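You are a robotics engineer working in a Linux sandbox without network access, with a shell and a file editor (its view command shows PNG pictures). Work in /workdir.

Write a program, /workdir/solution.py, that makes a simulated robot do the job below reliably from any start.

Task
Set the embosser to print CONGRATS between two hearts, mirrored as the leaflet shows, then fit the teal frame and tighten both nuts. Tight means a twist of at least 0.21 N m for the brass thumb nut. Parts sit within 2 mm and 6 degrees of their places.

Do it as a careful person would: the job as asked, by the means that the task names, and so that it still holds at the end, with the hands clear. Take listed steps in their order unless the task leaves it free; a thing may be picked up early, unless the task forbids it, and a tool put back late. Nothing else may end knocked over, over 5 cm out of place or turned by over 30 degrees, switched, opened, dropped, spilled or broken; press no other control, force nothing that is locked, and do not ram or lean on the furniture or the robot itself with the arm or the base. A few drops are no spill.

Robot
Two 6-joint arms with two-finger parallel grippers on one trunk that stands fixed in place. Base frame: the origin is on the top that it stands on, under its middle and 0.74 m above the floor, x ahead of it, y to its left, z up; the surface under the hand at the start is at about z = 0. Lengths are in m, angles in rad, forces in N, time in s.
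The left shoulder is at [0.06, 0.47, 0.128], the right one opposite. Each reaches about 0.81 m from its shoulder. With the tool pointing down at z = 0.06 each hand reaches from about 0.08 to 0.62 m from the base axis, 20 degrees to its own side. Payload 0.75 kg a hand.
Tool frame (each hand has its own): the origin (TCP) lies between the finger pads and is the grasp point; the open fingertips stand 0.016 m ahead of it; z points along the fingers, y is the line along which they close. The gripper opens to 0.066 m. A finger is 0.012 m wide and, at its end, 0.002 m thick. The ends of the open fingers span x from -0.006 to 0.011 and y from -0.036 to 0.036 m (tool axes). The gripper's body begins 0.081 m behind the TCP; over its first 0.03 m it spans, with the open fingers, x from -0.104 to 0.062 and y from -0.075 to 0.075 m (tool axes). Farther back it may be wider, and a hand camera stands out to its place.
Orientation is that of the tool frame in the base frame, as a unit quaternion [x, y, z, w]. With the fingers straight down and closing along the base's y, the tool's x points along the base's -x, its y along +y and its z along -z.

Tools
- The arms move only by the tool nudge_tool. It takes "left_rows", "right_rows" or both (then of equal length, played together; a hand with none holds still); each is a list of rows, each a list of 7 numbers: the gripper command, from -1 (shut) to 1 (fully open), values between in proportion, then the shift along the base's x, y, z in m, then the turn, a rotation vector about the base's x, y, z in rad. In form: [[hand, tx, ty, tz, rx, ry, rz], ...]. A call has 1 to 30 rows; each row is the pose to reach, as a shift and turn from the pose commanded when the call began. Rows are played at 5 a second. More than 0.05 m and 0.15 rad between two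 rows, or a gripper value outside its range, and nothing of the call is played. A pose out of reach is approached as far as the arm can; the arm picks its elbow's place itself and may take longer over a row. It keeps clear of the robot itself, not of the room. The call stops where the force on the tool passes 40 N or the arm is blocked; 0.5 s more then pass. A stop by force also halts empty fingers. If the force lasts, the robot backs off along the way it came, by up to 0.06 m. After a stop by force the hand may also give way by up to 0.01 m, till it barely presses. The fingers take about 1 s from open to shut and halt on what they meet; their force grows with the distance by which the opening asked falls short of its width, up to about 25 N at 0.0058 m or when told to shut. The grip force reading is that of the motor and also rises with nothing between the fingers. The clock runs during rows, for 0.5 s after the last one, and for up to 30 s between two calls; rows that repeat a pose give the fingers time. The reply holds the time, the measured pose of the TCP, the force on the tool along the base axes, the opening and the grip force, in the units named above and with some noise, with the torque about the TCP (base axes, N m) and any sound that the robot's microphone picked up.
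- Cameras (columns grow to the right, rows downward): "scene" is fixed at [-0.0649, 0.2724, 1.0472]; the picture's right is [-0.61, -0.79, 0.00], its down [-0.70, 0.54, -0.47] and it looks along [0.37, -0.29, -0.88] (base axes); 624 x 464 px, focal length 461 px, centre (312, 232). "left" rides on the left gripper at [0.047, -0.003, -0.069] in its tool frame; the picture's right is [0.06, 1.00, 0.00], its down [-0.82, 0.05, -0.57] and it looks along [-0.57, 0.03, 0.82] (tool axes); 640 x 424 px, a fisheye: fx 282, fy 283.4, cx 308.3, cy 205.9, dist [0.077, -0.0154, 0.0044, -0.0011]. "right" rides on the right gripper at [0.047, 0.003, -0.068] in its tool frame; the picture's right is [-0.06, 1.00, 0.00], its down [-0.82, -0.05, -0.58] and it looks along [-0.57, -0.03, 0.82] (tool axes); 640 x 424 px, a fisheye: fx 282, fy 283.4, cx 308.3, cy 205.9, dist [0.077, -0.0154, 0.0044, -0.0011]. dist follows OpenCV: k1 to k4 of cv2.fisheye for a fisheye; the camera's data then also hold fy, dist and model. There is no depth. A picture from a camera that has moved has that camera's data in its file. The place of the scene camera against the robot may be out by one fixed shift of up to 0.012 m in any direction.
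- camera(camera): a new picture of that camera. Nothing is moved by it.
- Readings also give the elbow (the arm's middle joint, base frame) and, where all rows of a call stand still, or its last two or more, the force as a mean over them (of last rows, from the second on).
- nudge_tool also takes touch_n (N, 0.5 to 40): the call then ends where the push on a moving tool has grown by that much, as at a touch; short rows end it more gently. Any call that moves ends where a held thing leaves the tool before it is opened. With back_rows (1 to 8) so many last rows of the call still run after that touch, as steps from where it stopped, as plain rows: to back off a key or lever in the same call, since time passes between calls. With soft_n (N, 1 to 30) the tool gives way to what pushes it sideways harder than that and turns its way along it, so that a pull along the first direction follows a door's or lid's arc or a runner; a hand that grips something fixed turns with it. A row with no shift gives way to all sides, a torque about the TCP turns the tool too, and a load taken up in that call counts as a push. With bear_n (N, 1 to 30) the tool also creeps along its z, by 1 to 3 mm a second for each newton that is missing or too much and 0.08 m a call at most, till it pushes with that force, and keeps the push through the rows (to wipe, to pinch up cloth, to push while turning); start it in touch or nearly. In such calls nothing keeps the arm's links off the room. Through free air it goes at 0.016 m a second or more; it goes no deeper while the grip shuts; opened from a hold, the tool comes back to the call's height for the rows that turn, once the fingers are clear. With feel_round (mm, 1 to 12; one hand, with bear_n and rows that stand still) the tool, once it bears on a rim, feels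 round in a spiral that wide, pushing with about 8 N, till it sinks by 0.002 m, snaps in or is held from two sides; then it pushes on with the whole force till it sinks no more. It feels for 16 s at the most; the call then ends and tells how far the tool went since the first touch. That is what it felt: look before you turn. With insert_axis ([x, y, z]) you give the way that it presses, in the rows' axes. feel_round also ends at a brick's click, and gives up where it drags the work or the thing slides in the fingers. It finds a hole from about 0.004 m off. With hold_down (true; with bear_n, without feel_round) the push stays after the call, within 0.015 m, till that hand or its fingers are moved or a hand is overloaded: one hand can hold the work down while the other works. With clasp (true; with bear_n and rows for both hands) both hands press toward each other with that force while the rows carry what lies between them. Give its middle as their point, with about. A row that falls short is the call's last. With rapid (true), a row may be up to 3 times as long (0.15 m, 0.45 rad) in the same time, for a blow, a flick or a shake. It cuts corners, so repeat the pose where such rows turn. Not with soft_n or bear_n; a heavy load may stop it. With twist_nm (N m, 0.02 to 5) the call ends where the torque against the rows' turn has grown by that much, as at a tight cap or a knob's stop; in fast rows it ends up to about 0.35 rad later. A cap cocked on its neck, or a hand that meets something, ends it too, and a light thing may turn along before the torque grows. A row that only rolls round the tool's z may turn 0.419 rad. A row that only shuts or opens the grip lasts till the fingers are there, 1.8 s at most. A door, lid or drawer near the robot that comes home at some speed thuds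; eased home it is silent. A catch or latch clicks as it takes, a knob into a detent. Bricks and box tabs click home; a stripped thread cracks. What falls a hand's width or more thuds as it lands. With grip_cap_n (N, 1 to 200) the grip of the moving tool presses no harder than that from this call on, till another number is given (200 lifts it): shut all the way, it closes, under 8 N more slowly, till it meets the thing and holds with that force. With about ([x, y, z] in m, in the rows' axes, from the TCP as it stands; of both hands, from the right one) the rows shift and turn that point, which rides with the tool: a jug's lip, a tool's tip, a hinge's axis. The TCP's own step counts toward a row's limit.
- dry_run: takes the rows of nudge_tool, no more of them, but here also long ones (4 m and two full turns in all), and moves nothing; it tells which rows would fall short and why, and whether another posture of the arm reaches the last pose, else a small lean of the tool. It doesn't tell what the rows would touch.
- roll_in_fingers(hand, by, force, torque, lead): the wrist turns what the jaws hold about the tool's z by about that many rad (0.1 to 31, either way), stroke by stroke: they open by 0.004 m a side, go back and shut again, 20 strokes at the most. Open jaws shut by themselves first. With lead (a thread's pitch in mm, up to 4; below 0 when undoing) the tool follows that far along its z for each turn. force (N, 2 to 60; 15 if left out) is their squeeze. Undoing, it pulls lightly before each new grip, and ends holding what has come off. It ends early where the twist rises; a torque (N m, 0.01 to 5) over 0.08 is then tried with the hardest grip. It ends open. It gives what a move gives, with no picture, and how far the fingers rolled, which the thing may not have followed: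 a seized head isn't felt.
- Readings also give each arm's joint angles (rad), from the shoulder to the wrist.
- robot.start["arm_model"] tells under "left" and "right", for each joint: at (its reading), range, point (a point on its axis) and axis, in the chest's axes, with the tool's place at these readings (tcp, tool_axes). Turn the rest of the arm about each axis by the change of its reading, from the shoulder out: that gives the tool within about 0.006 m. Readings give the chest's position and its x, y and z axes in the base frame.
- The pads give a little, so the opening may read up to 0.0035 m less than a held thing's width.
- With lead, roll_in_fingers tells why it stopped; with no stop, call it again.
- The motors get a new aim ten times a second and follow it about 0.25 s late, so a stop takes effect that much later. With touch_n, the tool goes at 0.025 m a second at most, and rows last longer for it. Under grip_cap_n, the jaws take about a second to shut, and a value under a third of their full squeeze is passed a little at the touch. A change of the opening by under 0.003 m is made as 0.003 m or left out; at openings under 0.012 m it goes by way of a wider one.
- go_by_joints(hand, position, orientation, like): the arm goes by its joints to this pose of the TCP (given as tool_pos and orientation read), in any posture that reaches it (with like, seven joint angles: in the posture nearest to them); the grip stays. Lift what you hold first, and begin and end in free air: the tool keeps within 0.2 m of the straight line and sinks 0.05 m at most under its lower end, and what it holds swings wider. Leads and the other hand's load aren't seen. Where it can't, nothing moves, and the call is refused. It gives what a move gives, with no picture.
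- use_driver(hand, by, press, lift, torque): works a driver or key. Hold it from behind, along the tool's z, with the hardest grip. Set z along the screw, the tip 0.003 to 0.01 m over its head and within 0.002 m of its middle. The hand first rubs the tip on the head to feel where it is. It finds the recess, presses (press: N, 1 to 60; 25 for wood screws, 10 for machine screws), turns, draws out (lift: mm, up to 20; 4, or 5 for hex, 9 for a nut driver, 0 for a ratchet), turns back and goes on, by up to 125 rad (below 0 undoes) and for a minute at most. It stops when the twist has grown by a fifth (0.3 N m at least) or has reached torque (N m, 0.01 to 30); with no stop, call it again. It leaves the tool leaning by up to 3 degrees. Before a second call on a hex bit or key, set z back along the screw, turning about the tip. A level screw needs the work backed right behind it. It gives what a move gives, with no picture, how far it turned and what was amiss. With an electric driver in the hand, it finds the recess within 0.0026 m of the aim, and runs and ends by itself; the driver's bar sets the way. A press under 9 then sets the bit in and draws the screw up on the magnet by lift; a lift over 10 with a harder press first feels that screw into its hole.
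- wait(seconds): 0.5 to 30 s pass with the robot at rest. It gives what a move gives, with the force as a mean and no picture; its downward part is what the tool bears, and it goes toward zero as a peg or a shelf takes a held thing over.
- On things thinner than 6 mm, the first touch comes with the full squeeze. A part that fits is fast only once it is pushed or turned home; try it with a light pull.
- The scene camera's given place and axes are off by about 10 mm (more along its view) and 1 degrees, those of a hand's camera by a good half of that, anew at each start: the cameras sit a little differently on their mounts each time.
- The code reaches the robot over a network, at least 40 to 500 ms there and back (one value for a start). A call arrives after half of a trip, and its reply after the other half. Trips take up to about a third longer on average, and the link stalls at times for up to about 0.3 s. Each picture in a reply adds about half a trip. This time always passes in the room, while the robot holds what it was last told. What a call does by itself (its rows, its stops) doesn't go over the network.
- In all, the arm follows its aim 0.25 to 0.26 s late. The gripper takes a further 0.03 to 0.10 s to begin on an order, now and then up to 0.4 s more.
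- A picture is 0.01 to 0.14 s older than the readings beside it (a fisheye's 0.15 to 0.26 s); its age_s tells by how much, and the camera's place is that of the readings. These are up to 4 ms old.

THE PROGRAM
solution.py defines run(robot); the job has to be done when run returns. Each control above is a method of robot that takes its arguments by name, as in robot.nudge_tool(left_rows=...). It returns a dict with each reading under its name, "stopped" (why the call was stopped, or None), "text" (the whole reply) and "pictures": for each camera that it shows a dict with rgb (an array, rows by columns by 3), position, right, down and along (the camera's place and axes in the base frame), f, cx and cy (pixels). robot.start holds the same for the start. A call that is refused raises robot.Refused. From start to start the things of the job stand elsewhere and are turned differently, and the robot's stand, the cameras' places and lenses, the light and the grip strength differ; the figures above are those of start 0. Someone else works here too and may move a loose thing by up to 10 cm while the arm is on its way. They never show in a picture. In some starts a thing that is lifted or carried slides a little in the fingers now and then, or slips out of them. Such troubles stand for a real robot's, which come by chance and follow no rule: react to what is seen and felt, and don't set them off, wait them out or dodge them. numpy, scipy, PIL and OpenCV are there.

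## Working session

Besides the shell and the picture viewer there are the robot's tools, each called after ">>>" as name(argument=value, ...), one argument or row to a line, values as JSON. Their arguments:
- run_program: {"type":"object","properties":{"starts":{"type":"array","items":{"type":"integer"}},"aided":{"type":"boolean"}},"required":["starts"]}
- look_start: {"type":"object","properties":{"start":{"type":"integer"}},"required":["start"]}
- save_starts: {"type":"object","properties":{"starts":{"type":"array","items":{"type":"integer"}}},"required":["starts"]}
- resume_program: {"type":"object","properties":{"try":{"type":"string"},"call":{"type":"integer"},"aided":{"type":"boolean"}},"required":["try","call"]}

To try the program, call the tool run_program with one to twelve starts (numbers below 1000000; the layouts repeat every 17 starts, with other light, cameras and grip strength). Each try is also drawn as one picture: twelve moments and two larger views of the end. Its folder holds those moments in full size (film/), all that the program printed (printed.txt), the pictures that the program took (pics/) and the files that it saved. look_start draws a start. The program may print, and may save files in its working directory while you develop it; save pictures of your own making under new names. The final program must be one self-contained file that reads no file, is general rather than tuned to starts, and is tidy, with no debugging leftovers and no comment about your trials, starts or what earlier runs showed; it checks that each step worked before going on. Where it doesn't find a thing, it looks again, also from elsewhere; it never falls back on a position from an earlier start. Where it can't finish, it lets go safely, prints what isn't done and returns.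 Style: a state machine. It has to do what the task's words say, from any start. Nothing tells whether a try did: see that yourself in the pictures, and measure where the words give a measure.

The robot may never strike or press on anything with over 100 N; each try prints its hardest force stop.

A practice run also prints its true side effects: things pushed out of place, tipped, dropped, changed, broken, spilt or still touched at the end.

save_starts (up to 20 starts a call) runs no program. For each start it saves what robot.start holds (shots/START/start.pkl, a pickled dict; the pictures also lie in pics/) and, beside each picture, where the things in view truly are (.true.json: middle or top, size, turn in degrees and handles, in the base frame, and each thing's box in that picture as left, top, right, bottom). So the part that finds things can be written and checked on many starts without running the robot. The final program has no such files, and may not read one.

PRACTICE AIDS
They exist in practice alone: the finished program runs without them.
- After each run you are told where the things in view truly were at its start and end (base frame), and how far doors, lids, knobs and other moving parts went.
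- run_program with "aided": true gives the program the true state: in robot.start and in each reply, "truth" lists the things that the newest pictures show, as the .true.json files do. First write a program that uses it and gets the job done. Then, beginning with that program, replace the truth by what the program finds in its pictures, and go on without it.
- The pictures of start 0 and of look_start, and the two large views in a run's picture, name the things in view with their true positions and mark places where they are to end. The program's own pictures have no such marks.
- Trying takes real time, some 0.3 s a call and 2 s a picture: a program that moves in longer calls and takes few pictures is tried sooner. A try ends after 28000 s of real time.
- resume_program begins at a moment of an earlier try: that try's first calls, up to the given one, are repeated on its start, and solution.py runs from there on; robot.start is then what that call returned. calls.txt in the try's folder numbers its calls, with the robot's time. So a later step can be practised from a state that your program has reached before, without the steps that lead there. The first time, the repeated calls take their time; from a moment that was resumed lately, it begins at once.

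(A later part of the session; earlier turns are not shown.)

```bash
cd /workdir; cat src/i_job.py
```

```text
# ---------------------------------------------------------------- the job

State = enum.Enum("State", "FIND_RAIL SURVEY CHOOSE SEARCH APPROACH GRASP RELAY CARRY SEAT RELEASE "
                           "VERIFY RUN_DOWN TIGHTEN CHECK RECOVER FINISH DONE")

OVERVIEWS = [(0.39, -0.17, 0.36), (0.33, -0.15, 0.3), (0.33, -0.3, 0.33), (0.3, -0.05, 0.33), (0.42, -0.22, 0.3)]
LOOKOUTS = {"right": [(0.3, -0.15), (0.18, -0.08), (0.07, -0.18), (0.11, -0.29), (0.22, -0.34), (0.3, -0.52),
                      (0.38, -0.4), (0.52, -0.48), (0.55, -0.39)],
            "left": [(0.36, -0.05), (0.48, 0.1), (0.35, 0.15), (0.22, 0.1), (0.1, 0.12)]}
IN_PLACE = spread(*mm(0.6, 0.6, 0.3), 0.005, 0.005, 0.03)
SEATING_TWIST = 0.1
HARDEST_TWIST, HARD_STROKES = 0.4, 7
PROVING_TWISTS = [0.28] * 2 + [0.26] * 3 + [0.24] * 4 + [0.22] * 6      # N m; 0.21 is tight
MOST_MISHAPS, MOST_LOOKS = 25, 50


class Job:
    """The state machine: each state is a method that gives the next state."""

    def __init__(self, robot):
        self.robot, self.scene = robot, Scene(robot)
        self.right, self.left = self.scene.arms
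        self.steps = list_steps()
        self.state = State.FIND_RAIL
        self.step = self.part = self.grip = self.origin = None
        self.arm = self.right
        self.lean = np.eye(4)               # of the tool on a nut that is at the end of its reach
        self.parked = set()
        self.surveyed = self.row_checked = False
        self.looks = 0                      # taken in the present search
        self.shunned = []                   # poses of the tool at which a grip has failed
        self.mishaps = 0
        self.trouble = None

    def run(self):
        while self.state is not State.DONE:
            try:
                self.state = getattr(self, self.state.name.lower())()
            except (Interrupted, self.robot.Refused, np.linalg.LinAlgError) as reason:
                print(f"{self.state.name}: {reason}")
                self.mishaps += 1
                self.state = State.RECOVER if self.mishaps < MOST_MISHAPS + 5 else State.DONE
        for step in self.steps:
            if not step.done:
                print(f"not done: {step.name}")
        print(self.trouble or "the job is done")

    def give_up(self, trouble):
        self.trouble = trouble
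        return State.FINISH

    # -- moving about

    def room(self, arm=None):
        return Room(self.scene, arm or self.arm)

    def holding(self):
        return self.part is not None and self.part.carrier is self.arm

    def travel(self, arm, q):
        if q is None:
            raise Interrupted(f"the {arm.side} arm cannot reach")
        self.parked.discard(arm)
        arm.follow(self.room(arm).route(q, arm.opening))

    def rise(self, arm, height=HOVER):
        arm.follow([list(np.linspace(arm.q, self.room(arm).lifted(arm.q, height), 4)[1:])], 0.06, touching=True)

    def park(self, arm):
        if arm not in self.parked:
            self.travel(arm, arm.solve(flat(0.3, arm.shoulder[1], 0, 0.27) @ DOWN))
            self.parked.add(arm)

    def take_turn(self, arm):
        """Gives the table to one arm."""
        self.park(self.left if arm is self.right else self.right)
        self.arm = arm

    def look_from_afar(self, arm, target, distance, yaws=(0,)):
        q = self.room(arm).vantage(np.array([*target[:2], 0]), distance, yaws)
        if q is None:
            return None
        self.travel(arm, q)
        view = self.scene.observe(arm)
        if self.scene.rail and not self.scene.leaflet:
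            self.scene.find_leaflet(view)
        return view

    # -- finding things

    def find_rail(self):
        """Finds the rail, the frame and the leaflet: at first, and again if one of them has been moved."""
        scene, found = self.scene, set()
        self.mishaps += 1
        if self.mishaps > MOST_MISHAPS:
            return self.give_up("the rail or the frame was lost from sight too often")
        if not self.holding():
            self.take_turn(self.right)
        for x, y, distance in OVERVIEWS:
            view = self.look_from_afar(self.arm, (x, y), distance)
            if view is None:
                continue
            if scene.frame and scene.frame.carrier or scene.frame in view.seen or scene.find_frame(view):
                found.add("frame")
            if scene.rail in view.seen or "frame" in found and scene.find_rail(view):
                found.add("rail")
            if len(found) == 2 and not scene.leaflet:
                scene.find_leaflet(view)
            if len(found) == 2 and scene.leaflet:
                return State.CHOOSE if self.surveyed else State.SURVEY
        return self.give_up("the rail, the frame or the leaflet was not found")

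    def survey(self):
        for arm in self.scene.arms:
            self.take_turn(arm)
            if arm is self.left:
                self.scene.doubt_heading(self.right)
            for target in LOOKOUTS[arm.side]:
                view = self.look_from_afar(arm, target, 0.27)
                if view:
                    self.scene.track(view, self.scene.leaflet)
                    self.scene.find_clutter(view)
        self.surveyed = True
        return State.CHOOSE

    def missing(self):
        """The kinds of the parts that are still to be fitted, and are not known to stand anywhere."""
        wanted = collections.Counter(step.kind for step in self.steps if not step.part and step.kind != "frame")
        return list(wanted - collections.Counter(part.kind for part in self.scene.loose()))

    def search(self):
        """Looks for missing parts from one more place; in time, from closer up and from other sides."""
        self.looks += 1
        if self.looks > MOST_LOOKS:
            return self.give_up("not found: " + ", ".join(map(name_of, self.missing())))
        if self.looks % 15 == 8 and self.missing() != ["nut"]:
            self.scene.doubt_readings([part for part in self.scene.loose() if part.kind != "nut"])
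        target = self.scene.likeliest_hiding_place()
        distance = 0.2 if self.looks < 20 else 0.16
        yaws = np.roll([0, -1.2, 1.2], self.looks // 6)
        for arm in (self.left, self.right) if target[1] > 0.03 else (self.right, self.left):
            if Room(self.scene, arm, alone=True).vantage(target * (1, 1, 0), distance, yaws) is not None:
                self.take_turn(arm)
                self.look_from_afar(arm, target, distance, yaws)
                break
        return State.CHOOSE

    # -- fetching

    def choose(self):
        scene = self.scene
        if self.holding():
            return State.CARRY if self.grip.direct else State.RELAY
        if scene.frame is None:
            return State.FIND_RAIL
        step = next((step for step in self.steps if not step.done), None)
        if step is None or step.kind == "frame" and not self.row_checked:
            return State.CHECK
        if step is not self.step:
            self.step, self.shunned = step, []
        if step.tries > 12:
            return self.give_up(f"{step.name} could not be fitted")
        if step.part:
            self.part = step.part
            return State.RUN_DOWN if step.verified else State.VERIFY
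        if self.missing():
            return State.SEARCH
        self.looks = 0
        parts = [scene.frame] if step.kind == "frame" else [part for part in scene.loose() if part.kind == step.kind]
        for part, home in itertools.product(parts, step.homes if step.may_be_home else ()):
            miss = np.abs(gap(scene.rail.pose() @ home, part.pose()))
            if np.all(miss < [3 * MM, 3 * MM, step.rest + 3 * MM, 0.1, 0.1, 0.27]):
                self.part, step.part, step.home = part, part, home
                step.may_be_home = step.screwed         # a nut on its thread must not be lifted off again
                part.put(self.place(step.rest / 2), IN_PLACE + spread(0, 0, step.rest / 2, 0, 0, 0), scene.rail)
                return State.VERIFY
        parts = [part for part in parts if part.kind == "nut" and is_fallen(part.pose())] or parts
        home = apply(scene.rail.pose(), step.homes[0][:3, 3])
        plans = [(plan_grip(scene, step, part.pose(), [part], shun=self.shunned), part) for part in parts]
        plans = [(grip.cost + 3 * np.linalg.norm(part.position() - home), grip, part) for grip, part in plans if grip]
        if not plans:
            print(f"the part for {step.name} cannot be gripped where it seems to be")
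            step.tries += 4
            for part in parts:
                scene.forget(part)
            return State.CHOOSE
        _, self.grip, self.part = min(plans, key=lambda plan: plan[0])
        return State.APPROACH

    def approach(self):
        """Hovers over the part, and makes sure that it is still there."""
        grip, part = self.grip, self.part
        self.take_turn(grip.arm)
        self.step.tries += 0.5
        self.shunned.append(grip.arm.tool_at(grip.q))
        expected = part.position()
        grip.arm.set_opening(grip.opening)
        self.travel(grip.arm, self.room().lifted(grip.q, HOVER))
        view = self.scene.observe(grip.arm)
        if part not in view.seen:
            self.scene.forget(part)
            return State.CHOOSE
        q = grip.arm.solve(part.pose() @ grip.hold, grip.q, roll_slack=0.13)
        if part.kind != self.step.kind or np.linalg.norm(part.position() - expected) > 0.015 or q is None or \
                np.abs(q - grip.q).max() > 0.15 or \
                Room(self.scene, grip.arm, [part]).clearance([grip.arm.tool_at(q)], grip.opening) < 0:
            self.shunned.pop()
            return State.CHOOSE
        grip.q = q
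        return State.GRASP

    def grasp(self):
        arm, part, step = self.arm, self.part, self.step
        step.tries += 0.5
        goal = arm.tool_at(self.grip.q)
        arm.follow([list(np.linspace(arm.q, self.room().lifted(self.grip.q, 0.02), 3)[1:]), [self.grip.q]], 0.05)
        if np.linalg.norm(gap(arm.pose(), goal)[:3]) > 1.2 * MM:
            arm.settle(goal, 1.2 * MM)
        arm.set_opening(0)
        if abs(arm.opening - JAWS.get(step.kind, TILE_JAWS).width + 1.5 * MM) > 3.5 * MM:
            raise Interrupted(f"the fingers did not close on the part for {step.name}")
        self.shunned.pop()
        self.origin, step.may_be_home = part.pose(), True
        # the pads centre the part between them and square it up
        local = inv(arm.pose()) @ part.pose()
        square = inv(self.grip.hold)
        pitch = rotvec(local[:3, :3] @ square[:3, :3].T)[1]
        local = pose(rot(Y_AXIS * pitch) @ square[:3, :3], local[:3, 3] * (1, 0, 1))
        sides = adjoint(inv(pose(local[:3, :3])))
        part.put(arm.pose() @ local, sides @ spread(*mm(1, 0.4, 1), 0.008, 0.015, 0.008) @ sides.T, arm)
        self.rise(arm)
        return State.CHOOSE

    def relay(self):
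        """Sets the part down where it can be gripped in the way that fitting it needs."""
        arm, part = self.arm, self.part
        self.grip.direct = False
        spot = plan_relay(self.scene, self.step, arm, part)
        if spot is None:
            return self.give_up(f"there is no free place to set down the part for {self.step.name}")
        self.bring_over(spot, 2 * HOVER)
        self.scene.observe(arm)
        if self.room().distances(apply(spot, [5 * MM * UP]))[0] < 0.025:
            self.step.tries += 0.5
            return State.RELAY
        self.set_down(spot)
        if is_fallen(self.origin):
            self.scene.forget(part)
        return State.CHOOSE

    def bring_over(self, spot, height=HOVER):
        q = self.arm.solve(spot @ inv(self.part.local), roll_slack=0.2)
        self.travel(self.arm, q if q is None else self.room().lifted(q, height))

    def set_down(self, spot):
        arm, part = self.arm, self.part
        arm.glide(shift(z=5 * MM) @ spot @ inv(part.local))
        if part.position()[2] > spot[2, 3] + 12 * MM:
            raise Interrupted("something is in the way")
        arm.glide(shift(z=-1 * MM) @ spot @ inv(part.local), 0.02, touching=True)
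        T = part.pose()
        arm.set_opening(JAWS.get(self.step.kind, TILE_JAWS).openings[1])
        part.put(flat(*T[:2, 3], yaw_of(T)), on_table(2 * MM, 0.05))
        self.rise(arm)

    # -- fitting

    def place(self, height):
        """The pose of the part at some height over its home."""
        return self.scene.rail.pose() @ shift(z=height) @ self.step.home

    def height(self):
        """How high the part's highest key point is over its home."""
        points = np.c_[self.step.key_points, np.zeros(len(self.step.key_points))]
        return apply(inv(self.place(0)) @ self.part.pose(), points)[:, 2].max()

    def carry(self):
        arm, part, step, scene = self.arm, self.part, self.step, self.scene
        finish = best_home(scene, step, arm, inv(part.local))
        if finish is None:
            return State.RELAY
        step.home = finish[1]
        self.bring_over(self.place(step.mouth + 4 * MM), 0.026)
        step.tries += 0.5
        return self.hindrance() or State.SEAT

    def sees_rail(self, view):
        return any(self.scene.rail in (thing, thing.carrier) for thing in view.seen)

    def hindrance(self):
        """Measures the held part and the rail; gives the state that has to come first if either is amiss."""
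        view = self.scene.observe(self.arm)
        if not self.sees_rail(view):
            return State.FIND_RAIL
        swivelled = tilt_of(self.grip.hold @ self.part.local) > 0.15
        if swivelled or self.part not in view.seen and self.step.tries < 6:
            return State.RELAY
        return None

    def line_up(self, offset):
        """Trims the wrist until the shoulder alone would take the part into the mouth."""
        arm, step = self.arm, self.step
        for slack in np.linspace(1, 1.5, 12) * step.slack:
            goal = self.place(step.mouth) @ shift(*offset)
            if step.kind == "nut":
                goal[:3, :3] = self.part.pose()[:3, :3]
            turns, (x, y, _, yaw) = arm.fine_step(self.part.pose(), goal)
            points = step.key_points @ goal[:2, :2].T
            misses = ((x, y) + yaw * points[:, ::-1] * (-1, 1)) @ goal[:2, :2]
            if np.abs(misses).max() < slack:
                return True
            if np.abs(turns[arm.WRIST]).max() > 0.03:
                return False
            arm.turn_joints(turns, arm.WRIST)
        return False

    def sink_to(self, height):
        """Moves the part up or down by the shoulder alone, which keeps it in line."""
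        arm = self.arm
        lever = (adjoint(shift(*-self.part.position())) @ arm.chain(arm.q)[1])[2, 1]
        arm.turn_joints(np.eye(6)[1] * (height - self.height()) / lever, arm.SHOULDER)

    def seat(self):
        arm, part, step, scene = self.arm, self.part, self.step, self.scene
        for attempt in range(10):
            arm.glide(self.place(step.mouth + 4 * MM) @ inv(part.local), 0.04)
            if state := self.hindrance():
                self.rise(arm)
                return state
            offset = rot(UP * 2.4 * attempt)[:2, 0] * 0.25 * MM * max(attempt - 1, 0) ** 0.7       # on a spiral
            if self.height() < step.mouth + 1 * MM or not self.line_up(offset):
                continue
            for beyond in (1.3 * MM, 2.8 * MM):
                self.sink_to(step.mouth - step.catch - beyond)
                if step.kind in ("frame", "nut"):
                    scene.observe(arm)
                if self.height() < step.mouth - step.catch:
                    return State.RELEASE
            scene.rail.doubt(on_table(0.5 * MM, 0.004))
            self.sink_to(step.mouth + 4 * MM)
        self.rise(arm)
        return State.RELAY

    def release(self):
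        """Lowers the engaged part all the way, and lets go."""
        arm, part, step, scene = self.arm, self.part, self.step, self.scene
        if self.height() > step.rest + 8 * MM:
            arm.glide(self.place(step.rest + 1 * MM) @ inv(part.local), 0.015, touching=True)
        self.sink_to(step.rest)
        arm.set_opening(JAWS.get(step.kind, TILE_JAWS).openings[1])
        scene.rail.doubt(on_table(0.5 * MM, 0.004))
        part.put(self.place(step.rest), IN_PLACE, scene.rail)
        step.part = part
        self.rise(arm)
        return State.VERIFY

    def sight(self, part):
        """Whether a part on the rail shows: from here, or else from two other places."""
        for yaws in (None, (0, 0.6, -0.6), (1.2, -1.2, 0.6)):
            view = self.look_from_afar(self.arm, part.position(), 0.15, yaws) if yaws else self.scene.observe(self.arm)
            if view and part is not self.scene.frame and not (part in view.seen and view.attempts[part].share > 0.8):
                self.scene.track(view, part, 0.0, [(np.eye(4), anyhow(2 * MM, 0.08))])
            if view and part in view.seen:
                return True
        return False

    def verify(self):
        """Looks whether the part is home (a nut: on its stud), and if so counts it as fitted."""
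        part, step, scene = self.part, self.step, self.scene
        sighted = self.sight(part)
        if not sighted and not self.sees_rail(scene.observe(self.arm)):
            return State.FIND_RAIL
        if not sighted or not step.is_home(part, step.rest):
            self.take_back(step)
            return State.CHOOSE
        step.verified, step.done = True, step.kind != "nut"
        if part is scene.frame:
            scene.pin_frame(step.home)
        return State.CHOOSE

    def take_back(self, step):
        """The step's part is not in its place."""
        self.scene.forget(step.part)
        step.part, step.verified, step.done = None, False, False
        step.tries += 0.5

    # -- tightening

    def see_nut(self):
        """Measures the nut on its stud, and the rail, which a stroke may have nudged."""
        self.scene.rail.doubt(on_table(0.5 * MM, 0.003))
        self.part.doubt(spread(0, 0, 0.7 * MM, 0, 0, 0))
        if self.part not in self.scene.observe(self.arm).seen:
            self.step.verified = False
            raise Interrupted("the nut does not show on its stud")

    def centre_on_nut(self, offset=0.0):
        """Brings the fingers round the nut; tells whether they are well placed."""
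        arm = self.arm
        for attempt in range(5):
            goal = on_nut(self.part, self.lean, yaw_of(arm.pose() @ DOWN)) @ shift(-offset)
            miss = np.max(np.abs(gap(arm.pose(), goal))[:5] / [1.2 * MM, 1.2 * MM, 1.3 * MM, 0.035, 0.035])
            if miss < 1 + 0.15 * attempt or attempt == 4:
                return miss < 2
            arm.glide(goal)

    def stroke(self, turn, pace, squeeze, twist):
        """Grips the nut, turns it, lets go and turns back; tells whether the nut resisted with that twist."""
        arm, start = self.arm, self.arm.q
        resisted = arm.screw(turn, pace, THREAD_PITCH, squeeze, twist)
        if abs(arm.opening - JAWS["nut"].width) > 6 * MM:
            raise Interrupted("the nut is not between the fingers")
        if not resisted:
            self.part.local = self.part.local @ shift(z=-np.clip(self.height(), 0, turn / (2 * math.pi) * THREAD_PITCH))
        arm.set_opening(TURNING_OPENING)
        arm.roll((start - arm.q) @ arm.roll_way)
        self.see_nut()
        return resisted

    def run_down(self):
        """Spins the nut down its stud, stroke by stroke, until it meets the frame."""
        part, step = self.part, self.step
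        step.tries += 1
        for angle, arm in itertools.product(range(11), sorted(self.scene.arms, key=lambda arm: arm is not self.arm)):
            self.lean = leaning(part.position() - arm.shoulder, angle * DEG)
            if plan := plan_strokes(self.scene, arm, part, self.lean):
                break
        else:
            return self.give_up(f"there is no room to turn {step.name}")
        start, span = plan
        self.take_turn(arm)
        arm.set_opening(TURNING_OPENING)
        self.travel(arm, self.room().lifted(start, 0.025))
        self.see_nut()
        step.may_be_home = step.screwed = True
        resisted = False
        for _ in range(math.ceil(1.7 * step.rest / THREAD_PITCH * 2 * math.pi / span)):
            self.centre_on_nut()
            if self.height() > 1.2 * THREAD_PITCH and not resisted:
                resisted = self.stroke(span, 0.4, 10, SEATING_TWIST)
            elif resisted := self.stroke(min(span, 2.2), 0.1, FULL_SQUEEZE, SEATING_TWIST):
                return State.TIGHTEN
        self.rise(arm)
        return State.CHOOSE

    def tighten(self):
        """Twists as hard as the pads hold, in short strokes, until the wrist has felt well over the twist asked for."""
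        for count, twist in enumerate([HARDEST_TWIST] * HARD_STROKES + PROVING_TWISTS):
            centred = self.centre_on_nut(2 * MM)
            resisted = self.stroke(0.6, 0.03, FULL_SQUEEZE, twist)
            if resisted and centred and count >= HARD_STROKES and self.height() < 2 * MM:
                print(f"{self.step.name} holds a twist of {twist} N m")
                self.step.done = True
                break
        self.step.tries += 2
        self.rise(self.arm)
        return State.CHOOSE

    def check(self):
        """Looks along the rail, before the frame covers the tiles and at the end."""
        scene, placed, seen = self.scene, [step for step in self.steps if step.done], set()
        self.take_turn(self.right)
        for x in (0.06, -0.06):
            view = self.look_from_afar(self.arm, apply(scene.rail.pose(), x * X_AXIS), 0.16)
            if view and scene.rail not in view.seen:
                return State.FIND_RAIL
            seen |= view.seen if view else set()
        amiss = [step for step in placed
                 if not ((step.part in seen or self.sight(step.part)) and step.is_home(step.part))]
        if len(placed) == len(self.steps):
            names = ", ".join(step.name for step in amiss)
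            return self.give_up(f"not seen in its place at the end: {names}") if amiss else State.FINISH
        for step in amiss:
            self.take_back(step)
        self.row_checked = not amiss
        return State.CHOOSE

    # -- when things go wrong

    def recover(self):
        """After a stop: notes whether the part is still in the fingers, gets the hand into free air, and looks."""
        arm, part = self.arm, self.part
        if self.mishaps > MOST_MISHAPS:
            self.trouble = self.trouble or "too many moves were stopped"
        if self.holding():
            arm.set_opening(0)
            if arm.opening < JAWS.get(part.kind, TILE_JAWS).width - 6 * MM:
                self.scene.forget(part)
        if not self.holding():
            arm.set_opening(max(arm.opening, self.grip.opening if self.grip else FULL_OPENING))
        if arm.pose()[2, 3] < 0.09:
            self.rise(arm)
        if self.trouble:
            return State.FINISH
        if not self.surveyed:
            return State.FIND_RAIL
        if self.step:
            self.step.tries += 0.5
        self.scene.observe(arm)
        return State.CHOOSE

    def finish(self):
        """Puts down what a hand still holds, where it came from or else at a free place, and takes the hands away."""
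        if self.holding():
            spot, self.origin = self.origin, None
            if spot is None:
                spot = plan_relay(self.scene, self.step, self.arm, self.part)
            if spot is not None:
                self.bring_over(spot)
                self.set_down(spot)
        for arm in self.scene.arms:
            self.park(arm)
        return State.DONE
```

```bash
cd /workdir; cat src/g_plan.py src/h_steps.py
```

```text
# ---------------------------------------------------------------- keeping clear

PAGE = pose(rot(X_AXIS * (math.pi / 2 - PAGE_LEAN + 0.05)))
SOLID = {
    "rail": [(np.eye(4), mm(-162, -28, 0), mm(162, 28, 20))] +
            [(np.eye(4), mm(x - 4, -4, 0), mm(x + 4, 4, 42)) for x in (-143, 143)],
    "frame": [(np.eye(4), mm(-160, -22, 0), mm(160, 22, 10))],
    "nut": [(flat(0, 0, turn), mm(-13, -8, 0), mm(13, 8, 18)) for turn in np.arange(4) * math.pi / 4],
    # with the leaflet go the wall behind it and the leaflets of the next workplaces
    "leaflet": [(PAGE, mm(a, -30, -150), mm(b, 315, 0)) for a, b in ((-213, 213), (420, 950), (-950, -420))] +
               [(np.eye(4), mm(-1200, 185, 0), mm(1200, 500, 900))],
}
TILE_SOLID = [(np.eye(4), mm(-8.8, -9.5, 0), mm(8.8, 9.5, 26)), (np.eye(4), *TILE_BOXES[1])]
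HAND_SOLID = [(np.eye(4), mm(-104, -75, -260), mm(62, 75, -81)), (np.eye(4), mm(-25, -60, -81), mm(62, 60, -40)),
              (np.eye(4), mm(-21, -45, -40), mm(19, 45, 16))]


def hand_points(opening):
    """Points on the skin of the fingers, the camera and the gripper's body, in the tool frame."""
    points = [np.linspace(hull, np.roll(hull, 1, 0), 7).reshape(-1, 3) for hull in finger_hulls(opening)]
    for xs, ys, zs in (((35, 62), (-15, 15), (-55,)), ((-35, 0, 35), range(-75, 76, 25), (-81, -115)),
                       ((-104, -70, 62), (-35, 0, 35), (-81, -115)), ((-50, 50), (-50, 50), (-160, -210))):
        points.append(mm(*itertools.product(xs, ys, zs)))
    return np.vstack(points)


def leaning(towards, angle):
    """The turn that leans a downward tool so that it points that far towards a level direction."""
    return pose(rot(np.cross(unit([*towards[:2], 0]), UP) * angle))


class Room:
    """The boxes that a hand, and what it holds, has to keep clear of. Alone: the other hand will be out of the way."""

    def __init__(self, scene, arm, but=(), alone=False):
        boxes = [(np.eye(4), mm(-48, -48, 0), mm(48, 48, 95)), (np.eye(4), mm(-45, -30, 0), mm(25, 45, 600))]
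        for other in scene.arms:
            for turn in (0, math.pi / 4):
                base = flat(*other.shoulder[:2], turn)
                boxes += [(base, mm(-95, -40, 0), mm(95, 40, 20)), (base, mm(-40, -95, 0), mm(40, 95, 20)),
                          (base, mm(-45, -45, 0), mm(45, 45, 200))]
            if other is not arm and not alone:
                boxes += moved_boxes(HAND_SOLID, other.pose())
        held = [thing for thing in scene.things() if thing.carrier is arm]
        for thing in scene.things():
            if thing not in held and thing not in but:
                boxes += moved_boxes(SOLID.get(thing.kind, TILE_SOLID), thing.pose())
        boxes += scene.clutter
        self.arm = arm
        self.back = np.array([inv(B) for B, _, _ in boxes])
        self.middle = np.array([(lo + hi) / 2 for _, lo, hi in boxes])
        self.half = np.array([(hi - lo) / 2 for _, lo, hi in boxes])
        self.load = np.zeros((0, 3))
        for thing in held:
            for box in moved_boxes(SOLID.get(thing.kind, TILE_SOLID), thing.local):
                ends = corners(box)
                self.load = np.vstack([self.load, *np.linspace(ends[:4], ends[4:], 40 if thing is scene.frame else 2)])

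    def distances(self, points):
        local = np.einsum("bij,nj->bni", self.back[:, :3, :3], points) + self.back[:, None, :3, 3]
        beyond = np.abs(local - self.middle[:, None]) - self.half[:, None]
        return (np.linalg.norm(np.maximum(beyond, 0), axis=2) + np.minimum(beyond.max(2), 0)).min(0)

    def clearance(self, poses, opening, floor=-0.02):
        """The least distance of the hand and its load from the boxes, and from a level floor."""
        skin = np.vstack([hand_points(opening), self.load])
        return min(min(self.distances(points).min(), points[:, 2].min() - floor)
                   for points in (apply(T, skin) for T in poses))

    def lifted(self, q, rise, pull=0.0):
        """The joints with the tool raised, and drawn towards the shoulder. A tightly folded arm
        lifts away from the shoulder; at full stretch the shoulder alone lifts."""
        T = self.arm.tool_at(q)
        way = (T[:3, 3] - self.arm.shoulder) * (1, 1, 0)
        pull = min(pull, max(np.linalg.norm(way) - 0.22, 0))
        for push in rise * np.array([0, 0.35, 0.7]):
            raised = self.arm.solve(shift(*(rise * UP + (push - pull) * unit(way))) @ T, q, 0.2)
            if raised is not None and fold_margin(raised) > SAFE_FOLD:
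                break
        if raised is None:
            turn = np.array([0, rise / np.linalg.norm(way), 0, 0, 0, 0])
            raised = max(q + turn, q - turn, key=lambda joints: self.arm.tool_at(joints)[2, 3])
        return raised

    def route(self, goal, opening):
        """Legs from where the arm is to the goal: the lowest way that stays well clear."""
        arm, best = self.arm, None
        ends = [arm.tool_at(q) for q in (arm.q, goal)]

        def least_room(path):
            around = self.clearance([arm.tool_at(q) for q in path], opening, LETTER_TOP)
            return min(around, min(map(fold_margin, path)) / 8)

        enough = min(0.012, least_room([arm.q, goal]) - 0.001)
        lowest = min(T[2, 3] for T in ends)
        for level, pull in itertools.product(lowest + np.array([0, 0.02, 0.045, 0.08, 0.13, 0.2]), (0, 0.07, 0.15)):
            up, over = [self.lifted(q, max(level - T[2, 3], 0), pull) for q, T in zip((arm.q, goal), ends)]
            stations = [arm.q, up, over, goal]
            clearance = least_room([q for a, b in zip(stations, stations[1:])
                                    for q in np.linspace(a, b, 2 + int(np.abs(b - a) @ [25, 25, 20, 10, 10, 5]))[1:]])
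            if best is None or clearance > best[0] + 0.002:
                best = clearance, stations
            if clearance >= enough:
                break
        stations = best[1]
        return [list(np.linspace(a, b, 5)[1:]) for a, b in zip(stations, stations[1:]) if np.abs(b - a).max() > 1e-4]

    def vantage(self, target, distance, yaws):
        """Joints at which the camera sees the target above the fingertips, as nearly from above as can be."""
        arm = self.arm
        sight = unit([-math.sin(12 * DEG), 0, math.cos(12 * DEG)])
        for farther, lean, yaw in itertools.product((1, 1.2, 1.45), np.arange(0, 41, 10) * DEG, yaws):
            T = leaning(target - arm.shoulder, lean) @ flat(0, 0, yaw) @ DOWN @ pose(rot(Y_AXIS * 8 * DEG))
            T[:3, 3] = target - T[:3, :3] @ (arm.camera.local[:3, 3] + sight * distance * farther)
            q = arm.solve(T)
            if q is not None and np.linalg.norm((T[:3, 3] - arm.shoulder)[:2]) > 0.16 and \
                    fold_margin(q) > SAFE_FOLD and self.clearance([T], FULL_OPENING) > 0.025:
                return q
        return None


# ---------------------------------------------------------------- the steps, and how to grip for them

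HOVER = 45 * MM
TURNING_OPENING = 38 * MM
THREAD_PITCH = 1 * MM


class Step:
    """One part to be fitted.

    homes: the poses on the rail that count; mouth: how far above its home it begins to engage;
    key points: those that have to be within the slack of their places by then;
    catch: how far into the mouth it is surely engaged; rest: the height to which it then slides by itself.
    """

    def __init__(self, name, kind, homes, mouth, key_points, slack, catch=2.2 * MM, rest=0.0):
        self.name, self.kind, self.homes = name, kind, homes
        self.mouth, self.key_points, self.slack = mouth, np.array(key_points), slack
        self.catch, self.rest = catch, rest
        self.home = self.part = None
        self.may_be_home = self.verified = self.screwed = self.done = False
        self.tries = 0

    def is_home(self, part, raised=0.0):
        """Whether a part that rides on the rail is in its place, or at most so much above it."""
        off = inv(self.home) @ part.local
        heights = apply(off, np.c_[self.key_points, np.zeros(len(self.key_points))])[:, 2]
        square = self.kind == "nut" or abs(yaw_of(off)) < 6 * DEG
        return square and np.linalg.norm(off[:2, 3]) < 2.3 * MM and heights.max() < 1.25 * raised + 2.2 * MM


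def name_of(kind):
    return "heart" if kind == "♥" else kind


def list_steps():
    half_turns = [np.eye(4), flat(0, 0, math.pi)]
    steps = [Step(f"tile {index + 1} ({name_of(letter)})", letter,
                  [pocket(index) @ turn for turn in half_turns[:1 + (letter in SAME_UPSIDE_DOWN)]],
                  RAIL_TOP - POCKET_FLOOR, mm(*itertools.product((-9, 9), (-14, 14))), 0.5 * MM)
             for index, letter in enumerate(WORD)]
    steps.append(Step("the frame", "frame", [shift(z=RAIL_TOP) @ turn for turn in half_turns],
                      STUD_TOP - RAIL_TOP, mm((-143, 0), (143, 0)), 0.55 * MM))
    for side, x in (("right", STUD_X), ("left", -STUD_X)):
        steps.append(Step(f"the {side} nut", "nut",
                          [flat(x, 0, turn, RAIL_TOP + FRAME_HEIGHT) for turn in np.arange(12) * 30 * DEG],
                          STUD_TOP - RAIL_TOP - FRAME_HEIGHT, mm((0, 0)), 0.5 * MM, 3 * MM, NUT_REST))
    return steps


class Jaws:
    """How a kind of part is gripped: its width, the openings to come with, where the pads go, from which sides,
    and how far the tool may lean if the part is to be fitted with that grip."""

    def __init__(self, width, openings, height, offset, turns, fitting_lean=0):
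        self.width, self.openings = width * MM, mm(*openings)
        self.height, self.offset = height * MM, offset * MM
        self.turns, self.fitting_lean = np.array(turns) * DEG, fitting_lean * DEG

    def hold(self, turn, height, lean):
        """The pose of the tool with the pads at this height, leaning about the line that the fingers close on."""
        return flat(0, 0, turn, height) @ pose(rot(Y_AXIS * lean)) @ shift(self.offset, 0, 12 * MM) @ DOWN

    def holds(self, leans):
        """The poses of the tool in the axes of a part that stands, each with a cost and whether it may fit the part."""
        for lean, turn in itertools.product(np.array(leans) * DEG, self.turns):
            yield self.hold(turn, self.height + abs(lean) * 6 * MM, lean), 8 * abs(lean), abs(lean) <= self.fitting_lean

    def righting_holds(self, T):
        """The like for a nut that has fallen over: the holds in which it can be laid down more nearly upright."""
        tilt, heading = tilt_of(T), math.atan2(T[1, 2], T[0, 2])
        middle = inv(T) @ shift(*apply(T, 10.5 * MM * UP))
        for lean in np.array([12, 0, 23, -12, 34, -23]) * DEG:
            for turn in self.turns if tilt > 170 * DEG else (0, math.pi):
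                hold = middle @ self.hold(heading + turn, 0, lean)
                left = tilt_of(laying(hold))
                if left < tilt - 20 * DEG:
                    yield hold, 3 * abs(lean) + 5 * left, False


def laying(hold):
    """The most upright pose in which a nut that is held so can be let go on the table, with the hand clear of it.
    From 12 degrees off, the nut falls into its rest by itself."""
    poses = [lying(hold[:3, 1] * tilt * DEG) for tilt in (0, 12, -12, 46, -46, 90, -90, 102, -102, 180)]
    return next((T for T in poses if (T @ hold)[2, 2] < 0 and -0.72 < (T @ hold)[2, 0] < 0.68), poses[-1])


TILE_JAWS = Jaws(18.5, (38, 32, 27), 15, 2.5, (0, 90, 180, 270))
JAWS = {"frame": Jaws(44, (58, 52), 6.5, 2.5, (0, 180)), "nut": Jaws(28, (46, 40, 35), 7, 4, range(0, 360, 20), 15)}


class Grip:
    def __init__(self, arm, q, hold, opening, direct, cost):
        self.arm, self.q, self.hold, self.opening, self.direct, self.cost = arm, q, hold, opening, direct, cost


def strain(q):
    """A cost for a nearly straight elbow, a tightly folded one, and a wrist that is rolled nearly to its stop."""
    return 12 * max(0.85 - q[2], 0) + 60 * max(SAFE_FOLD - fold_margin(q), 0) + 3 * max(abs(q[5]) - 2.8, 0)


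def best_home(scene, step, arm, hold):
    """The cost of fitting a part that is held so, and the home to take it to; None if the arm cannot.
    The camera should look along the rail: over its empty pockets, or from its end."""
    options = []
    for home in step.homes:
        q = arm.solve(scene.rail.pose() @ shift(z=step.mouth + 4 * MM) @ home @ hold)
        heading = yaw_of(home @ hold @ DOWN)
        if q is not None and (step.kind == "nut" or abs(math.sin(heading)) < 0.3):
            wanted = math.pi if step.kind == "nut" and home[0, 3] > 0 else 0
            options.append((strain(q) + abs(wrap(heading - wanted)), home))
    return min(options, key=lambda option: option[0], default=None)


def plan_grip(scene, step, T, but, leans=(0, 12, -12, 23, -23, 34, -34, 42, -42), shun=()):
    """The best grip on a part that stands at T. A direct one takes it home; any other takes it to a better place."""
    jaws, best = JAWS.get(step.kind, TILE_JAWS), None
    for arm in scene.arms:
        room = Room(scene, arm, but, alone=True)
        for hold, effort, may_finish in jaws.righting_holds(T) if is_fallen(T) else jaws.holds(leans):
            if best and best.cost < effort + (0 if may_finish else 12):
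                continue
            q = arm.solve(T @ hold, roll_slack=0.13)
            if q is None:
                continue
            finish = best_home(scene, step, arm, hold) if may_finish else None
            cost = strain(q) + effort + (finish[0] if finish else 12)
            cost += 0.15 * abs(q[5] - arm.q[5]) + sum(
                15 for tool in shun if np.linalg.norm(gap(tool, arm.tool_at(q)) * [1, 1, 1, 0.02, 0.02, 0.02]) < 0.008)
            if best and cost > best.cost:
                continue
            descent = np.linspace(room.lifted(q, HOVER), q, 4)
            if not arm.can_pass(descent):
                continue
            for rank, opening in enumerate(jaws.openings):
                clearance = room.clearance([arm.tool_at(joints) for joints in descent], opening)
                total = cost + 0.6 * rank + 0.5 * max(7 - clearance / MM, 0) + 4 * max(2.5 - clearance / MM, 0)
                if clearance > 0 and (best is None or total < best.cost):
                    best = Grip(arm, q, hold, opening, finish is not None, total)
    return best


def plan_relay(scene, step, arm, part):
    """A free place on the table where the arm can set the part down, and from which a direct grip takes it home
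    (a fallen nut: from which it can be righted further)."""
    room, hold = Room(scene, arm, [part]), inv(part.local)
    rest = laying(hold) if part.kind == "nut" else np.eye(4)
    opening = JAWS.get(step.kind, TILE_JAWS).openings[1]
    spots = np.array([(x, y, 0.005) for x in np.arange(0.14, 0.5, 0.015) for y in np.arange(-0.35, 0.12, 0.015)])
    spots = spots[np.linalg.norm((spots - arm.shoulder)[:, :2], axis=1) < 0.66]
    costs = np.linalg.norm(spots - part.position(), axis=1) + 10 * np.maximum(0.05 - room.distances(spots), 0)
    for other in scene.arms:
        costs += 4 * np.maximum(np.linalg.norm((spots - other.shoulder)[:, :2], axis=1) - 0.55, 0)
    found = []
    for spot in spots[np.argsort(costs)[:240:3]]:
        for turn in np.array([0, 45, -45, 90, -90, 135, -135, 180]) * DEG:
            T = flat(*spot[:2], yaw_of(part.pose() @ inv(rest)) + turn) @ rest
            q = arm.solve(T @ hold)
            if q is None or strain(q) > 2 or room.clearance([T @ hold, shift(z=HOVER) @ T @ hold], opening) < 8 * MM:
                continue
            grip = plan_grip(scene, step, T, [part], leans=(0, 12, -12))
            if grip and (grip.direct or is_fallen(T)):
                found.append((grip.cost + strain(q) + 0.2 * abs(turn), T))
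                if found[-1][0] < 2 or len(found) > 12:
                    return min(found, key=lambda entry: entry[0])[1]
    return min(found, key=lambda entry: entry[0])[1] if found else None


def on_nut(nut, lean, heading=0.0):
    """The pose of the tool that turns a nut: on its axis, with the fingertips just under its knurl."""
    return shift(*nut.position() + 12 * MM * UP) @ lean @ flat(0, 0, heading, 8.3 * MM) @ DOWN


def plan_strokes(scene, arm, nut, lean):
    """The joints at which the strokes on a nut begin, and how far each may turn; None if the arm cannot.
    The camera should begin by looking along the rail."""
    room, q = Room(scene, arm, [nut, scene.frame], alone=True), arm.solve(on_nut(nut, lean), roll_slack=1)
    if q is None or q[2] < 0.6:
        return None
    rolls = np.arange(-2.9, 2.95, 0.1)
    starts = [np.r_[q[:5], roll * arm.roll_way[5]] for roll in rolls]
    tools = [arm.tool_at(joints) for joints in starts]
    clear = [room.clearance([T, shift(z=0.02) @ T], TURNING_OPENING) > 4 * MM for T in tools]
    outward = unit(nut.position() - scene.rail.position())
    for count in (30, 20, 12, 6):
        options = [first for first in range(len(rolls) - count) if all(clear[first:first + count + 1])]
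        if options:
            return starts[max(options, key=lambda first: tools[first][:3, 0] @ outward)], count * 0.1
    return None
```

```bash
cd /workdir; cat src/e_arm.py; sed -n 1,45p src/a_math.py
```

```text
# ---------------------------------------------------------------- the arms

DOWN = pose(np.diag([-1.0, 1.0, -1.0]))     # the tool pointing down, its camera towards the robot
FULL_OPENING, FULL_SQUEEZE = 66 * MM, 200
SAFE_FOLD = 0.1


class Interrupted(Exception):
    """A move was stopped or fell far short."""


def fold_margin(q):
    """About how much farther an arm may fold before its hand meets the upper arm or the arm's foot."""
    across = math.sin(q[5]) ** 2
    at_upper_arm = min(2.99 - 0.3 * q[4] - 0.06 * (across + abs(q[3])), 2.77)
    at_foot = 2.85 - 0.15 * q[1] - 0.28 * q[4] - 0.04 * across
    return min(at_upper_arm, at_foot) - q[2]


class Drive:
    """How an arm's joints trail their aims: by a sag under gravity, and by a play against the way they go.

    It is learnt from move to move, together with the offset between the true aim and the one reckoned here.
    """

    SAG = np.diag([0, 0.065, 0.029, 0.02, 0.03, 0]) + np.diag([0, -0.037, 0, 0, 0], 1)
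    PLAY = np.array([4.6, 10.5, 7.6, 2.2, 1.7, 5.5]) * 1e-3
    SCATTER = np.array([1.2, 2.0, 1.5, 2.0, 2.2, 2.5]) * 1e-3
    WANDER = 0.75 * MM

    def __init__(self):
        self.bias, self.play = np.zeros(6), self.PLAY.copy()
        self.cov = spread(*mm(3, 3, 3), 0.008, 0.008, 0.008, *self.SCATTER, *self.PLAY / 6)

    def lead(self, J, way=0):
        return self.SAG @ J[2] + self.bias + way * self.play

    def doubt_aim(self, sigma):
        self.cov[:6], self.cov[:, :6] = 0, 0
        self.cov[:6, :6] = anyhow(sigma, 3 * sigma)

    def learn(self, T, J, lag, way, travel):
        """Takes the lag after a free move; gives the change that the reckoned aim needs."""
        self.cov[6:12, 6:12] += spread(*self.SCATTER / 3) * min(0.02 + travel, 1)
        offset = np.linalg.solve(J, np.block([[np.eye(3), np.zeros((3, 3))], [np.zeros((3, 3)), T[:3, :3]]]))
        moved = way != 0
        H = np.hstack([offset, np.eye(6), np.diag(way)])[moved]
        noise = spread(*self.SCATTER[moved]) + self.WANDER ** 2 * H[:, :3] @ H[:, :3].T
        gain = self.cov @ H.T @ np.linalg.inv(H @ self.cov @ H.T + noise)
        change = gain @ (lag - self.lead(J, way))[moved]
        self.cov -= gain @ H @ self.cov
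        self.bias += change[6:12]
        self.play += change[12:]
        return -offset @ change[:6]


class Arm:
    """One arm. Its true joint angles are the read ones plus an error that the cameras measure."""

    JOINTS = [0, 1, 3, 4, 5, 6]
    SHOULDER, WRIST = [1], [3, 4, 5]
    WOBBLE = np.array([0.7, 0.9, 1.2, 2.0, 2.0, 2.0]) * 1e-3
    STRAIGHT_ELBOW = 0.45

    def __init__(self, robot, side, belief):
        self.robot, self.side, self.belief = robot, side, belief
        start, model = robot.start, robot.start["arm_model"][side]
        chest = pose(orthonormal(start["chest axes"]), start["chest position"])
        self.home = np.array(model["at"])[self.JOINTS]
        self.limits = np.array(model["range"])[self.JOINTS].T
        self.points = apply(chest, np.array(model["point"])[self.JOINTS])
        self.axes = unit(np.array(model["axis"])[self.JOINTS] @ chest[:3, :3].T)
        self.home_pose = chest @ pose(orthonormal(model["tool_axes"]), model["tcp"])
        self.shoulder = self.points[1]
        self.roll_way = np.eye(6)[5] * np.sign(self.axes[5] @ self.home_pose[:3, 2])

        self.error = np.zeros(12)           # a lasting part, and a part that changes with the posture
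        belief.enrol(self, spread(*np.array([1.2, 1.2, 1.5, 3, 3, 4]) * DEG, *self.WOBBLE))
        picture = start["pictures"][side]
        self.lens = Lens(picture)
        given = pose(orthonormal([picture["right"], picture["down"], picture["along"]]), picture["position"])
        self.camera = Thing(belief, "camera", None, inv(self.home_pose) @ given,
                            spread(*mm(4, 4, 7), 0.01, 0.01, 0.01), self)

        self.q = self.home.copy()
        self.opening, self.grip = start[f"{side}_opening"], 1.0
        self.drive, self.trim = Drive(), np.zeros(6)
        self.aim = self.q + self.drive.lead(self.jacobian(self.q)[1])

    # -- kinematics

    def chain(self, q):
        """The tool's pose, and the twist that each joint gives it."""
        R, p, twists = np.eye(3), np.zeros(3), np.zeros((2, 6, 3))
        for i, (axis, point, turn) in enumerate(zip(self.axes, self.points, q - self.home)):
            twists[0, i], twists[1, i] = R @ point + p, R @ axis
            R = R @ rot(axis * turn)
            p = twists[0, i] - R @ point
        return pose(R, p) @ self.home_pose, np.vstack([np.cross(twists[0], twists[1]).T, twists[1].T])

    def tool_at(self, q):
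        return self.chain(q + self.error[:6] + self.error[6:])[0]

    def pose(self):
        return self.tool_at(self.q)

    def sensitivity(self):
        S = np.zeros((6, len(self.belief.cov)))
        S[:, self.slot] = np.tile(self.chain(self.q + self.error[:6] + self.error[6:])[1], 2)
        return S

    def correct(self, step):
        self.error += step

    def jacobian(self, q):
        T, twists = self.chain(q)
        return T, adjoint(shift(*-T[:3, 3])) @ twists

    def _miss(self, q, T):
        now, J = self.jacobian(q)
        return gap(now, T), J

    def solve(self, T, near=None, roll_slack=0.0):
        """Joint readings that put the true tool at T, or None. The last joint may stop short by roll_slack."""
        error = self.error[:6] + self.error[6:]
        if near is None:
            way = T[:3, 3] - self.shoulder
            q = np.array([math.atan2(way[1], way[0]) * self.axes[0, 2], 0.2, 1.4, 0, 1.5, 0])
            q[5] = rotvec(self.chain(q)[0][:3, :3].T @ T[:3, :3])[2] * self.roll_way[5]
        else:
            q = near + error
        for _ in range(20):
            miss, J = self._miss(q, T)
            if np.abs(miss).max() < 1e-5:
                break
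            step = np.linalg.solve(J.T @ J + 1e-6 * np.eye(6), J.T @ miss)
            q = q + step / max(1.0, np.abs(step).max() / 0.4)
        else:
            return None
        q = q - error
        if near is None:
            q[5] = wrap(q[5])
        allowed = q.clip(self.limits[0] + 0.06, self.limits[1] - 0.06)
        in_range = np.all(np.abs(q - allowed) <= np.eye(6)[5] * roll_slack)
        return allowed if in_range and q[2] >= self.STRAIGHT_ELBOW and fold_margin(allowed) > -0.08 else None

    def can_pass(self, path):
        """Whether the arm stays clear of itself along these joint angles. Where that is close, the robot is asked."""
        if min(map(fold_margin, path)) > SAFE_FOLD:
            return True
        lead_in = np.linspace(self.aim, path[0] - 0.5 * np.eye(6)[2], 16)[1:]
        aims = [q + self.drive.lead(self.jacobian(q)[1]) + 0.02 * np.eye(6)[2] for q in path]
        verdict = self.robot.dry_run(**self._rows([*lead_in, *aims]))["text"]
        short = re.search(r"fall short: row ([\d, ]+)", verdict)
        return not short or int(short[1].split()[-1]) <= len(lead_in)

    def fine_step(self, now, goal):
        """The turns of shoulder and wrist that take a held pose to the goal's place and heading,
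        and the shift and turn that the wrist contributes."""
        J = (adjoint(shift(*-now[:3, 3])) @ self.sensitivity()[:, self.slot])[[0, 1, 2, 5], :6]
        step, joints = np.zeros(6), self.SHOULDER + self.WRIST
        step[joints] = np.linalg.solve(J[:, joints], gap(now, goal)[[0, 1, 2, 5]])
        return step, J[:, self.WRIST] @ step[self.WRIST]

    # -- readings

    def read(self, reply):
        """Takes the joint angles that agree best with the read ones and with the read pose of the tool."""
        side = self.side
        q = np.array(reply[f"{side}_joint angles"])[self.JOINTS]
        miss, J = self._miss(q, pose(Rotation.from_quat(reply[f"{side}_orientation"]).as_matrix(),
                                     reply[f"{side}_tool_pos"]))
        weighted = J.T / np.square([0.1 * MM, 0.0008]).repeat(3)
        q = q + np.linalg.solve(weighted @ J + np.eye(6) / 0.0007 ** 2, weighted @ miss)
        travel = np.abs(q - self.q) @ [1, 1, 1, 1, 1, 0.3]
        keep = math.exp(-travel / 0.5 - min(travel, 0.02))
        self.error[6:] *= keep
        self.belief.fade(slice(self.slot.start + 6, self.slot.stop), keep, (1 - keep ** 2) * spread(*self.WOBBLE))
        self.q, self.opening = q, reply[f"{side}_opening"]
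        return reply

    def snap(self):
        return self.robot.camera(camera=self.side)["pictures"][self.side]["rgb"]

    # -- moves

    def lose_aim(self):
        """After a stop the robot aims so as to stay where it is."""
        self.aim = self.q + self.drive.lead(self.jacobian(self.q)[1])
        self.drive.doubt_aim(2.5 * MM)

    def _rows(self, aims):
        base = self.chain(self.aim)[0]
        return {f"{self.side}_rows": [[self.grip, *gap(base, self.chain(aim)[0]).tolist()] for aim in aims]}

    def _play(self, aims, **options):
        reply = self.read(self.robot.nudge_tool(**self._rows(aims), **options))
        self.aim = aims[-1].copy()
        if reply["stopped"] or "out of reach" in reply["text"] or np.abs(self.aim - self.q).max() > 0.15:
            self.lose_aim()
            raise Interrupted(reply["stopped"] or f"the {self.side} arm fell short")
        return reply

    def _drive(self, aims):
        steps = []
        for a, b in zip([self.aim] + aims, aims):
            step = gap(self.chain(a)[0], self.chain(b)[0])
            count = math.ceil(max(np.linalg.norm(step[:3]) / 0.045, np.linalg.norm(step[3:]) / 0.135, 1))
            steps += list(np.linspace(a, b, count + 1)[1:])
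        steps += steps[-1:]
        for first in range(0, len(steps), 30):
            self._play(steps[first:first + 30])
            if self.grip == -1 and self.opening < 8 * MM:
                raise Interrupted("the fingers are empty")

    def _paced(self, knots, speed):
        """Joint angles along the knots, one for each row, easing in and out."""
        steps = [gap(self.chain(a)[0], self.chain(b)[0]) for a, b in zip(knots, knots[1:])]
        along = np.cumsum([0] + [max(np.linalg.norm(step[:3]) / (0.2 * speed), np.linalg.norm(step[3:]) / 0.11, 1e-6)
                                 for step in steps])
        count = math.ceil(along[-1] + min(4.0, 2 * along[-1]))
        pace = np.minimum(np.minimum(np.arange(1, count + 1) / 3, (np.arange(count, 0, -1) / 4) ** 1.5), 1)
        return np.stack([np.interp(np.cumsum(pace) / pace.sum() * along[-1], along, joint)
                         for joint in np.transpose(knots)], 1)

    def follow(self, legs, speed=0.12, touching=False):
        """Goes through the legs, each a list of joint angles that leads on from the one before."""
        before, start, place, way, aims = self.q, self.q, self.q, np.zeros(6), []
        self.trim = np.zeros(6)
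        for leg in legs:
            for q in self._paced([start, *leg], speed):
                driven = np.abs(q - place) > 0.0015
                way, place = np.where(driven, np.sign(q - place), way), np.where(driven, q, place)
                aims.append((q + self.drive.lead(self.jacobian(q)[1], way)).clip(*self.limits))
            start = leg[-1]
        if aims:
            self._drive(aims)
        if aims and not touching:
            travel = np.abs(self.q - before)
            way = way * (travel > 0.004)
            self.aim += self.drive.learn(*self.jacobian(self.q), self.aim - self.q, way, travel.sum())

    def turn_joints(self, step, joints):
        """Turns only the given joints. The others are aimed at the middle of their play, where they stay put.
        A joint leaps as it breaks loose, so a short turn takes a run-up."""
        way = np.zeros(6)
        way[joints] = np.sign(step[joints]) * (np.abs(step[joints]) > 0.0016)
        step, before = step * (way != 0), self.q
        start = self.q + self.drive.lead(self.jacobian(self.q)[1], way) + self.trim
        goal = start + step
        short = (way != 0) & (np.abs(step) < 0.006) & np.isin(range(6), self.WRIST)
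        start = np.where(short, goal - way * (0.01 + 2 * self.drive.play), start)
        self._drive([start] * (1 + short.any()) + [start + share * (goal - start) for share in (0.4, 0.75, 1)])
        if joints is self.WRIST:
            self.trim[joints] += np.clip((step - self.q + before) / 2, -0.003, 0.003)[joints]

    def straight(self, q_from, T, roll_slack=0.2):
        """A leg on which the tool goes straight to T, or None."""
        start = self.tool_at(q_from)
        step = gap(start, T)
        count = math.ceil(max(np.linalg.norm(step[:3]) / 0.015, np.linalg.norm(step[3:]) / 0.2, 1))
        leg = [q_from]
        for share in np.arange(1, count + 1) / count:
            leg.append(self.solve(pose(rot(step[3:] * share) @ start[:3, :3], start[:3, 3] + step[:3] * share),
                                  leg[-1], roll_slack))
            if leg[-1] is None:
                return None
        return leg[1:]

    def glide(self, T, speed=0.05, touching=False):
        leg = self.straight(self.q, T)
        if leg is None:
            raise Interrupted(f"the {self.side} arm cannot reach")
        self.follow([leg], speed, touching)

    def settle(self, T, within, tries=3):
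        for _ in range(tries):
            self.glide(T)
            if np.linalg.norm(gap(self.pose(), T)[:3]) < within:
                break

    def set_opening(self, opening):
        self.grip = float(np.clip(2 * opening / FULL_OPENING - 1, -1, 1))
        self._play([self.aim] * 2, grip_cap_n=FULL_SQUEEZE)

    def _sweep(self, step, pace):
        shares = np.linspace(0, 1, min(math.ceil(abs(step[5]) / pace), 24) + 1)[1:]
        return [self.aim + share * step for share in (*shares, 1, 1)]

    def roll(self, turn):
        """Rolls the last joint briskly, clockwise from behind."""
        self._play(self._sweep(turn * self.roll_way, 0.42), rapid=True)

    def screw(self, turn, pace, pitch, squeeze, twist):
        """Shuts the fingers and rolls them down a thread; tells whether the twist rose as far as given.
        Shutting and rolling are one call, so that the twist counts from nothing."""
        sink = turn / (2 * math.pi) * pitch / self.jacobian(self.q)[1][2, 1]
        self.grip = -1.0
        try:
            self._play([self.aim] * 4 + self._sweep(turn * self.roll_way - sink * np.eye(6)[1], pace),
                       rapid=pace > 0.14, grip_cap_n=squeeze, twist_nm=twist)
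        except Interrupted as stop:
            if "torque" not in str(stop):
                raise
            return True
        return False
"""Sets the embosser to print CONGRATS between two hearts, fits its frame and tightens both nuts.

The hand cameras find the parts by fitting their outlines to the pictures. One Kalman filter keeps the poses of the
parts together with the errors of the arms and of the camera mounts. The state machine in Job takes one part at a time:

    FIND_RAIL > SURVEY > CHOOSE > APPROACH > GRASP > CARRY > SEAT > RELEASE > VERIFY    each tile, the frame, each nut
                                > RUN_DOWN > TIGHTEN                                    each nut, once it is on its stud
                                > CHECK                                                 before the frame, and at the end

SEARCH looks for a part that is missing, RELAY sets a part down for a better grip, RECOVER follows a move that
was stopped, and FINISH takes the hands away.
"""

import collections
import enum
import itertools
import math
import re

import cv2
import numpy as np
from scipy.spatial.transform import Rotation

MM = 0.001
DEG = math.pi / 180
X_AXIS, Y_AXIS, UP = np.eye(3)


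# ---------------------------------------------------------------- rigid motions

def rot(vector):
    return cv2.Rodrigues(np.asarray(vector, float))[0]


def rotvec(matrix):
    return Rotation.from_matrix(matrix).as_rotvec()


def pose(R=None, p=(0, 0, 0)):
    T = np.eye(4)
    if R is not None:
        T[:3, :3] = R
    T[:3, 3] = p
    return T
```

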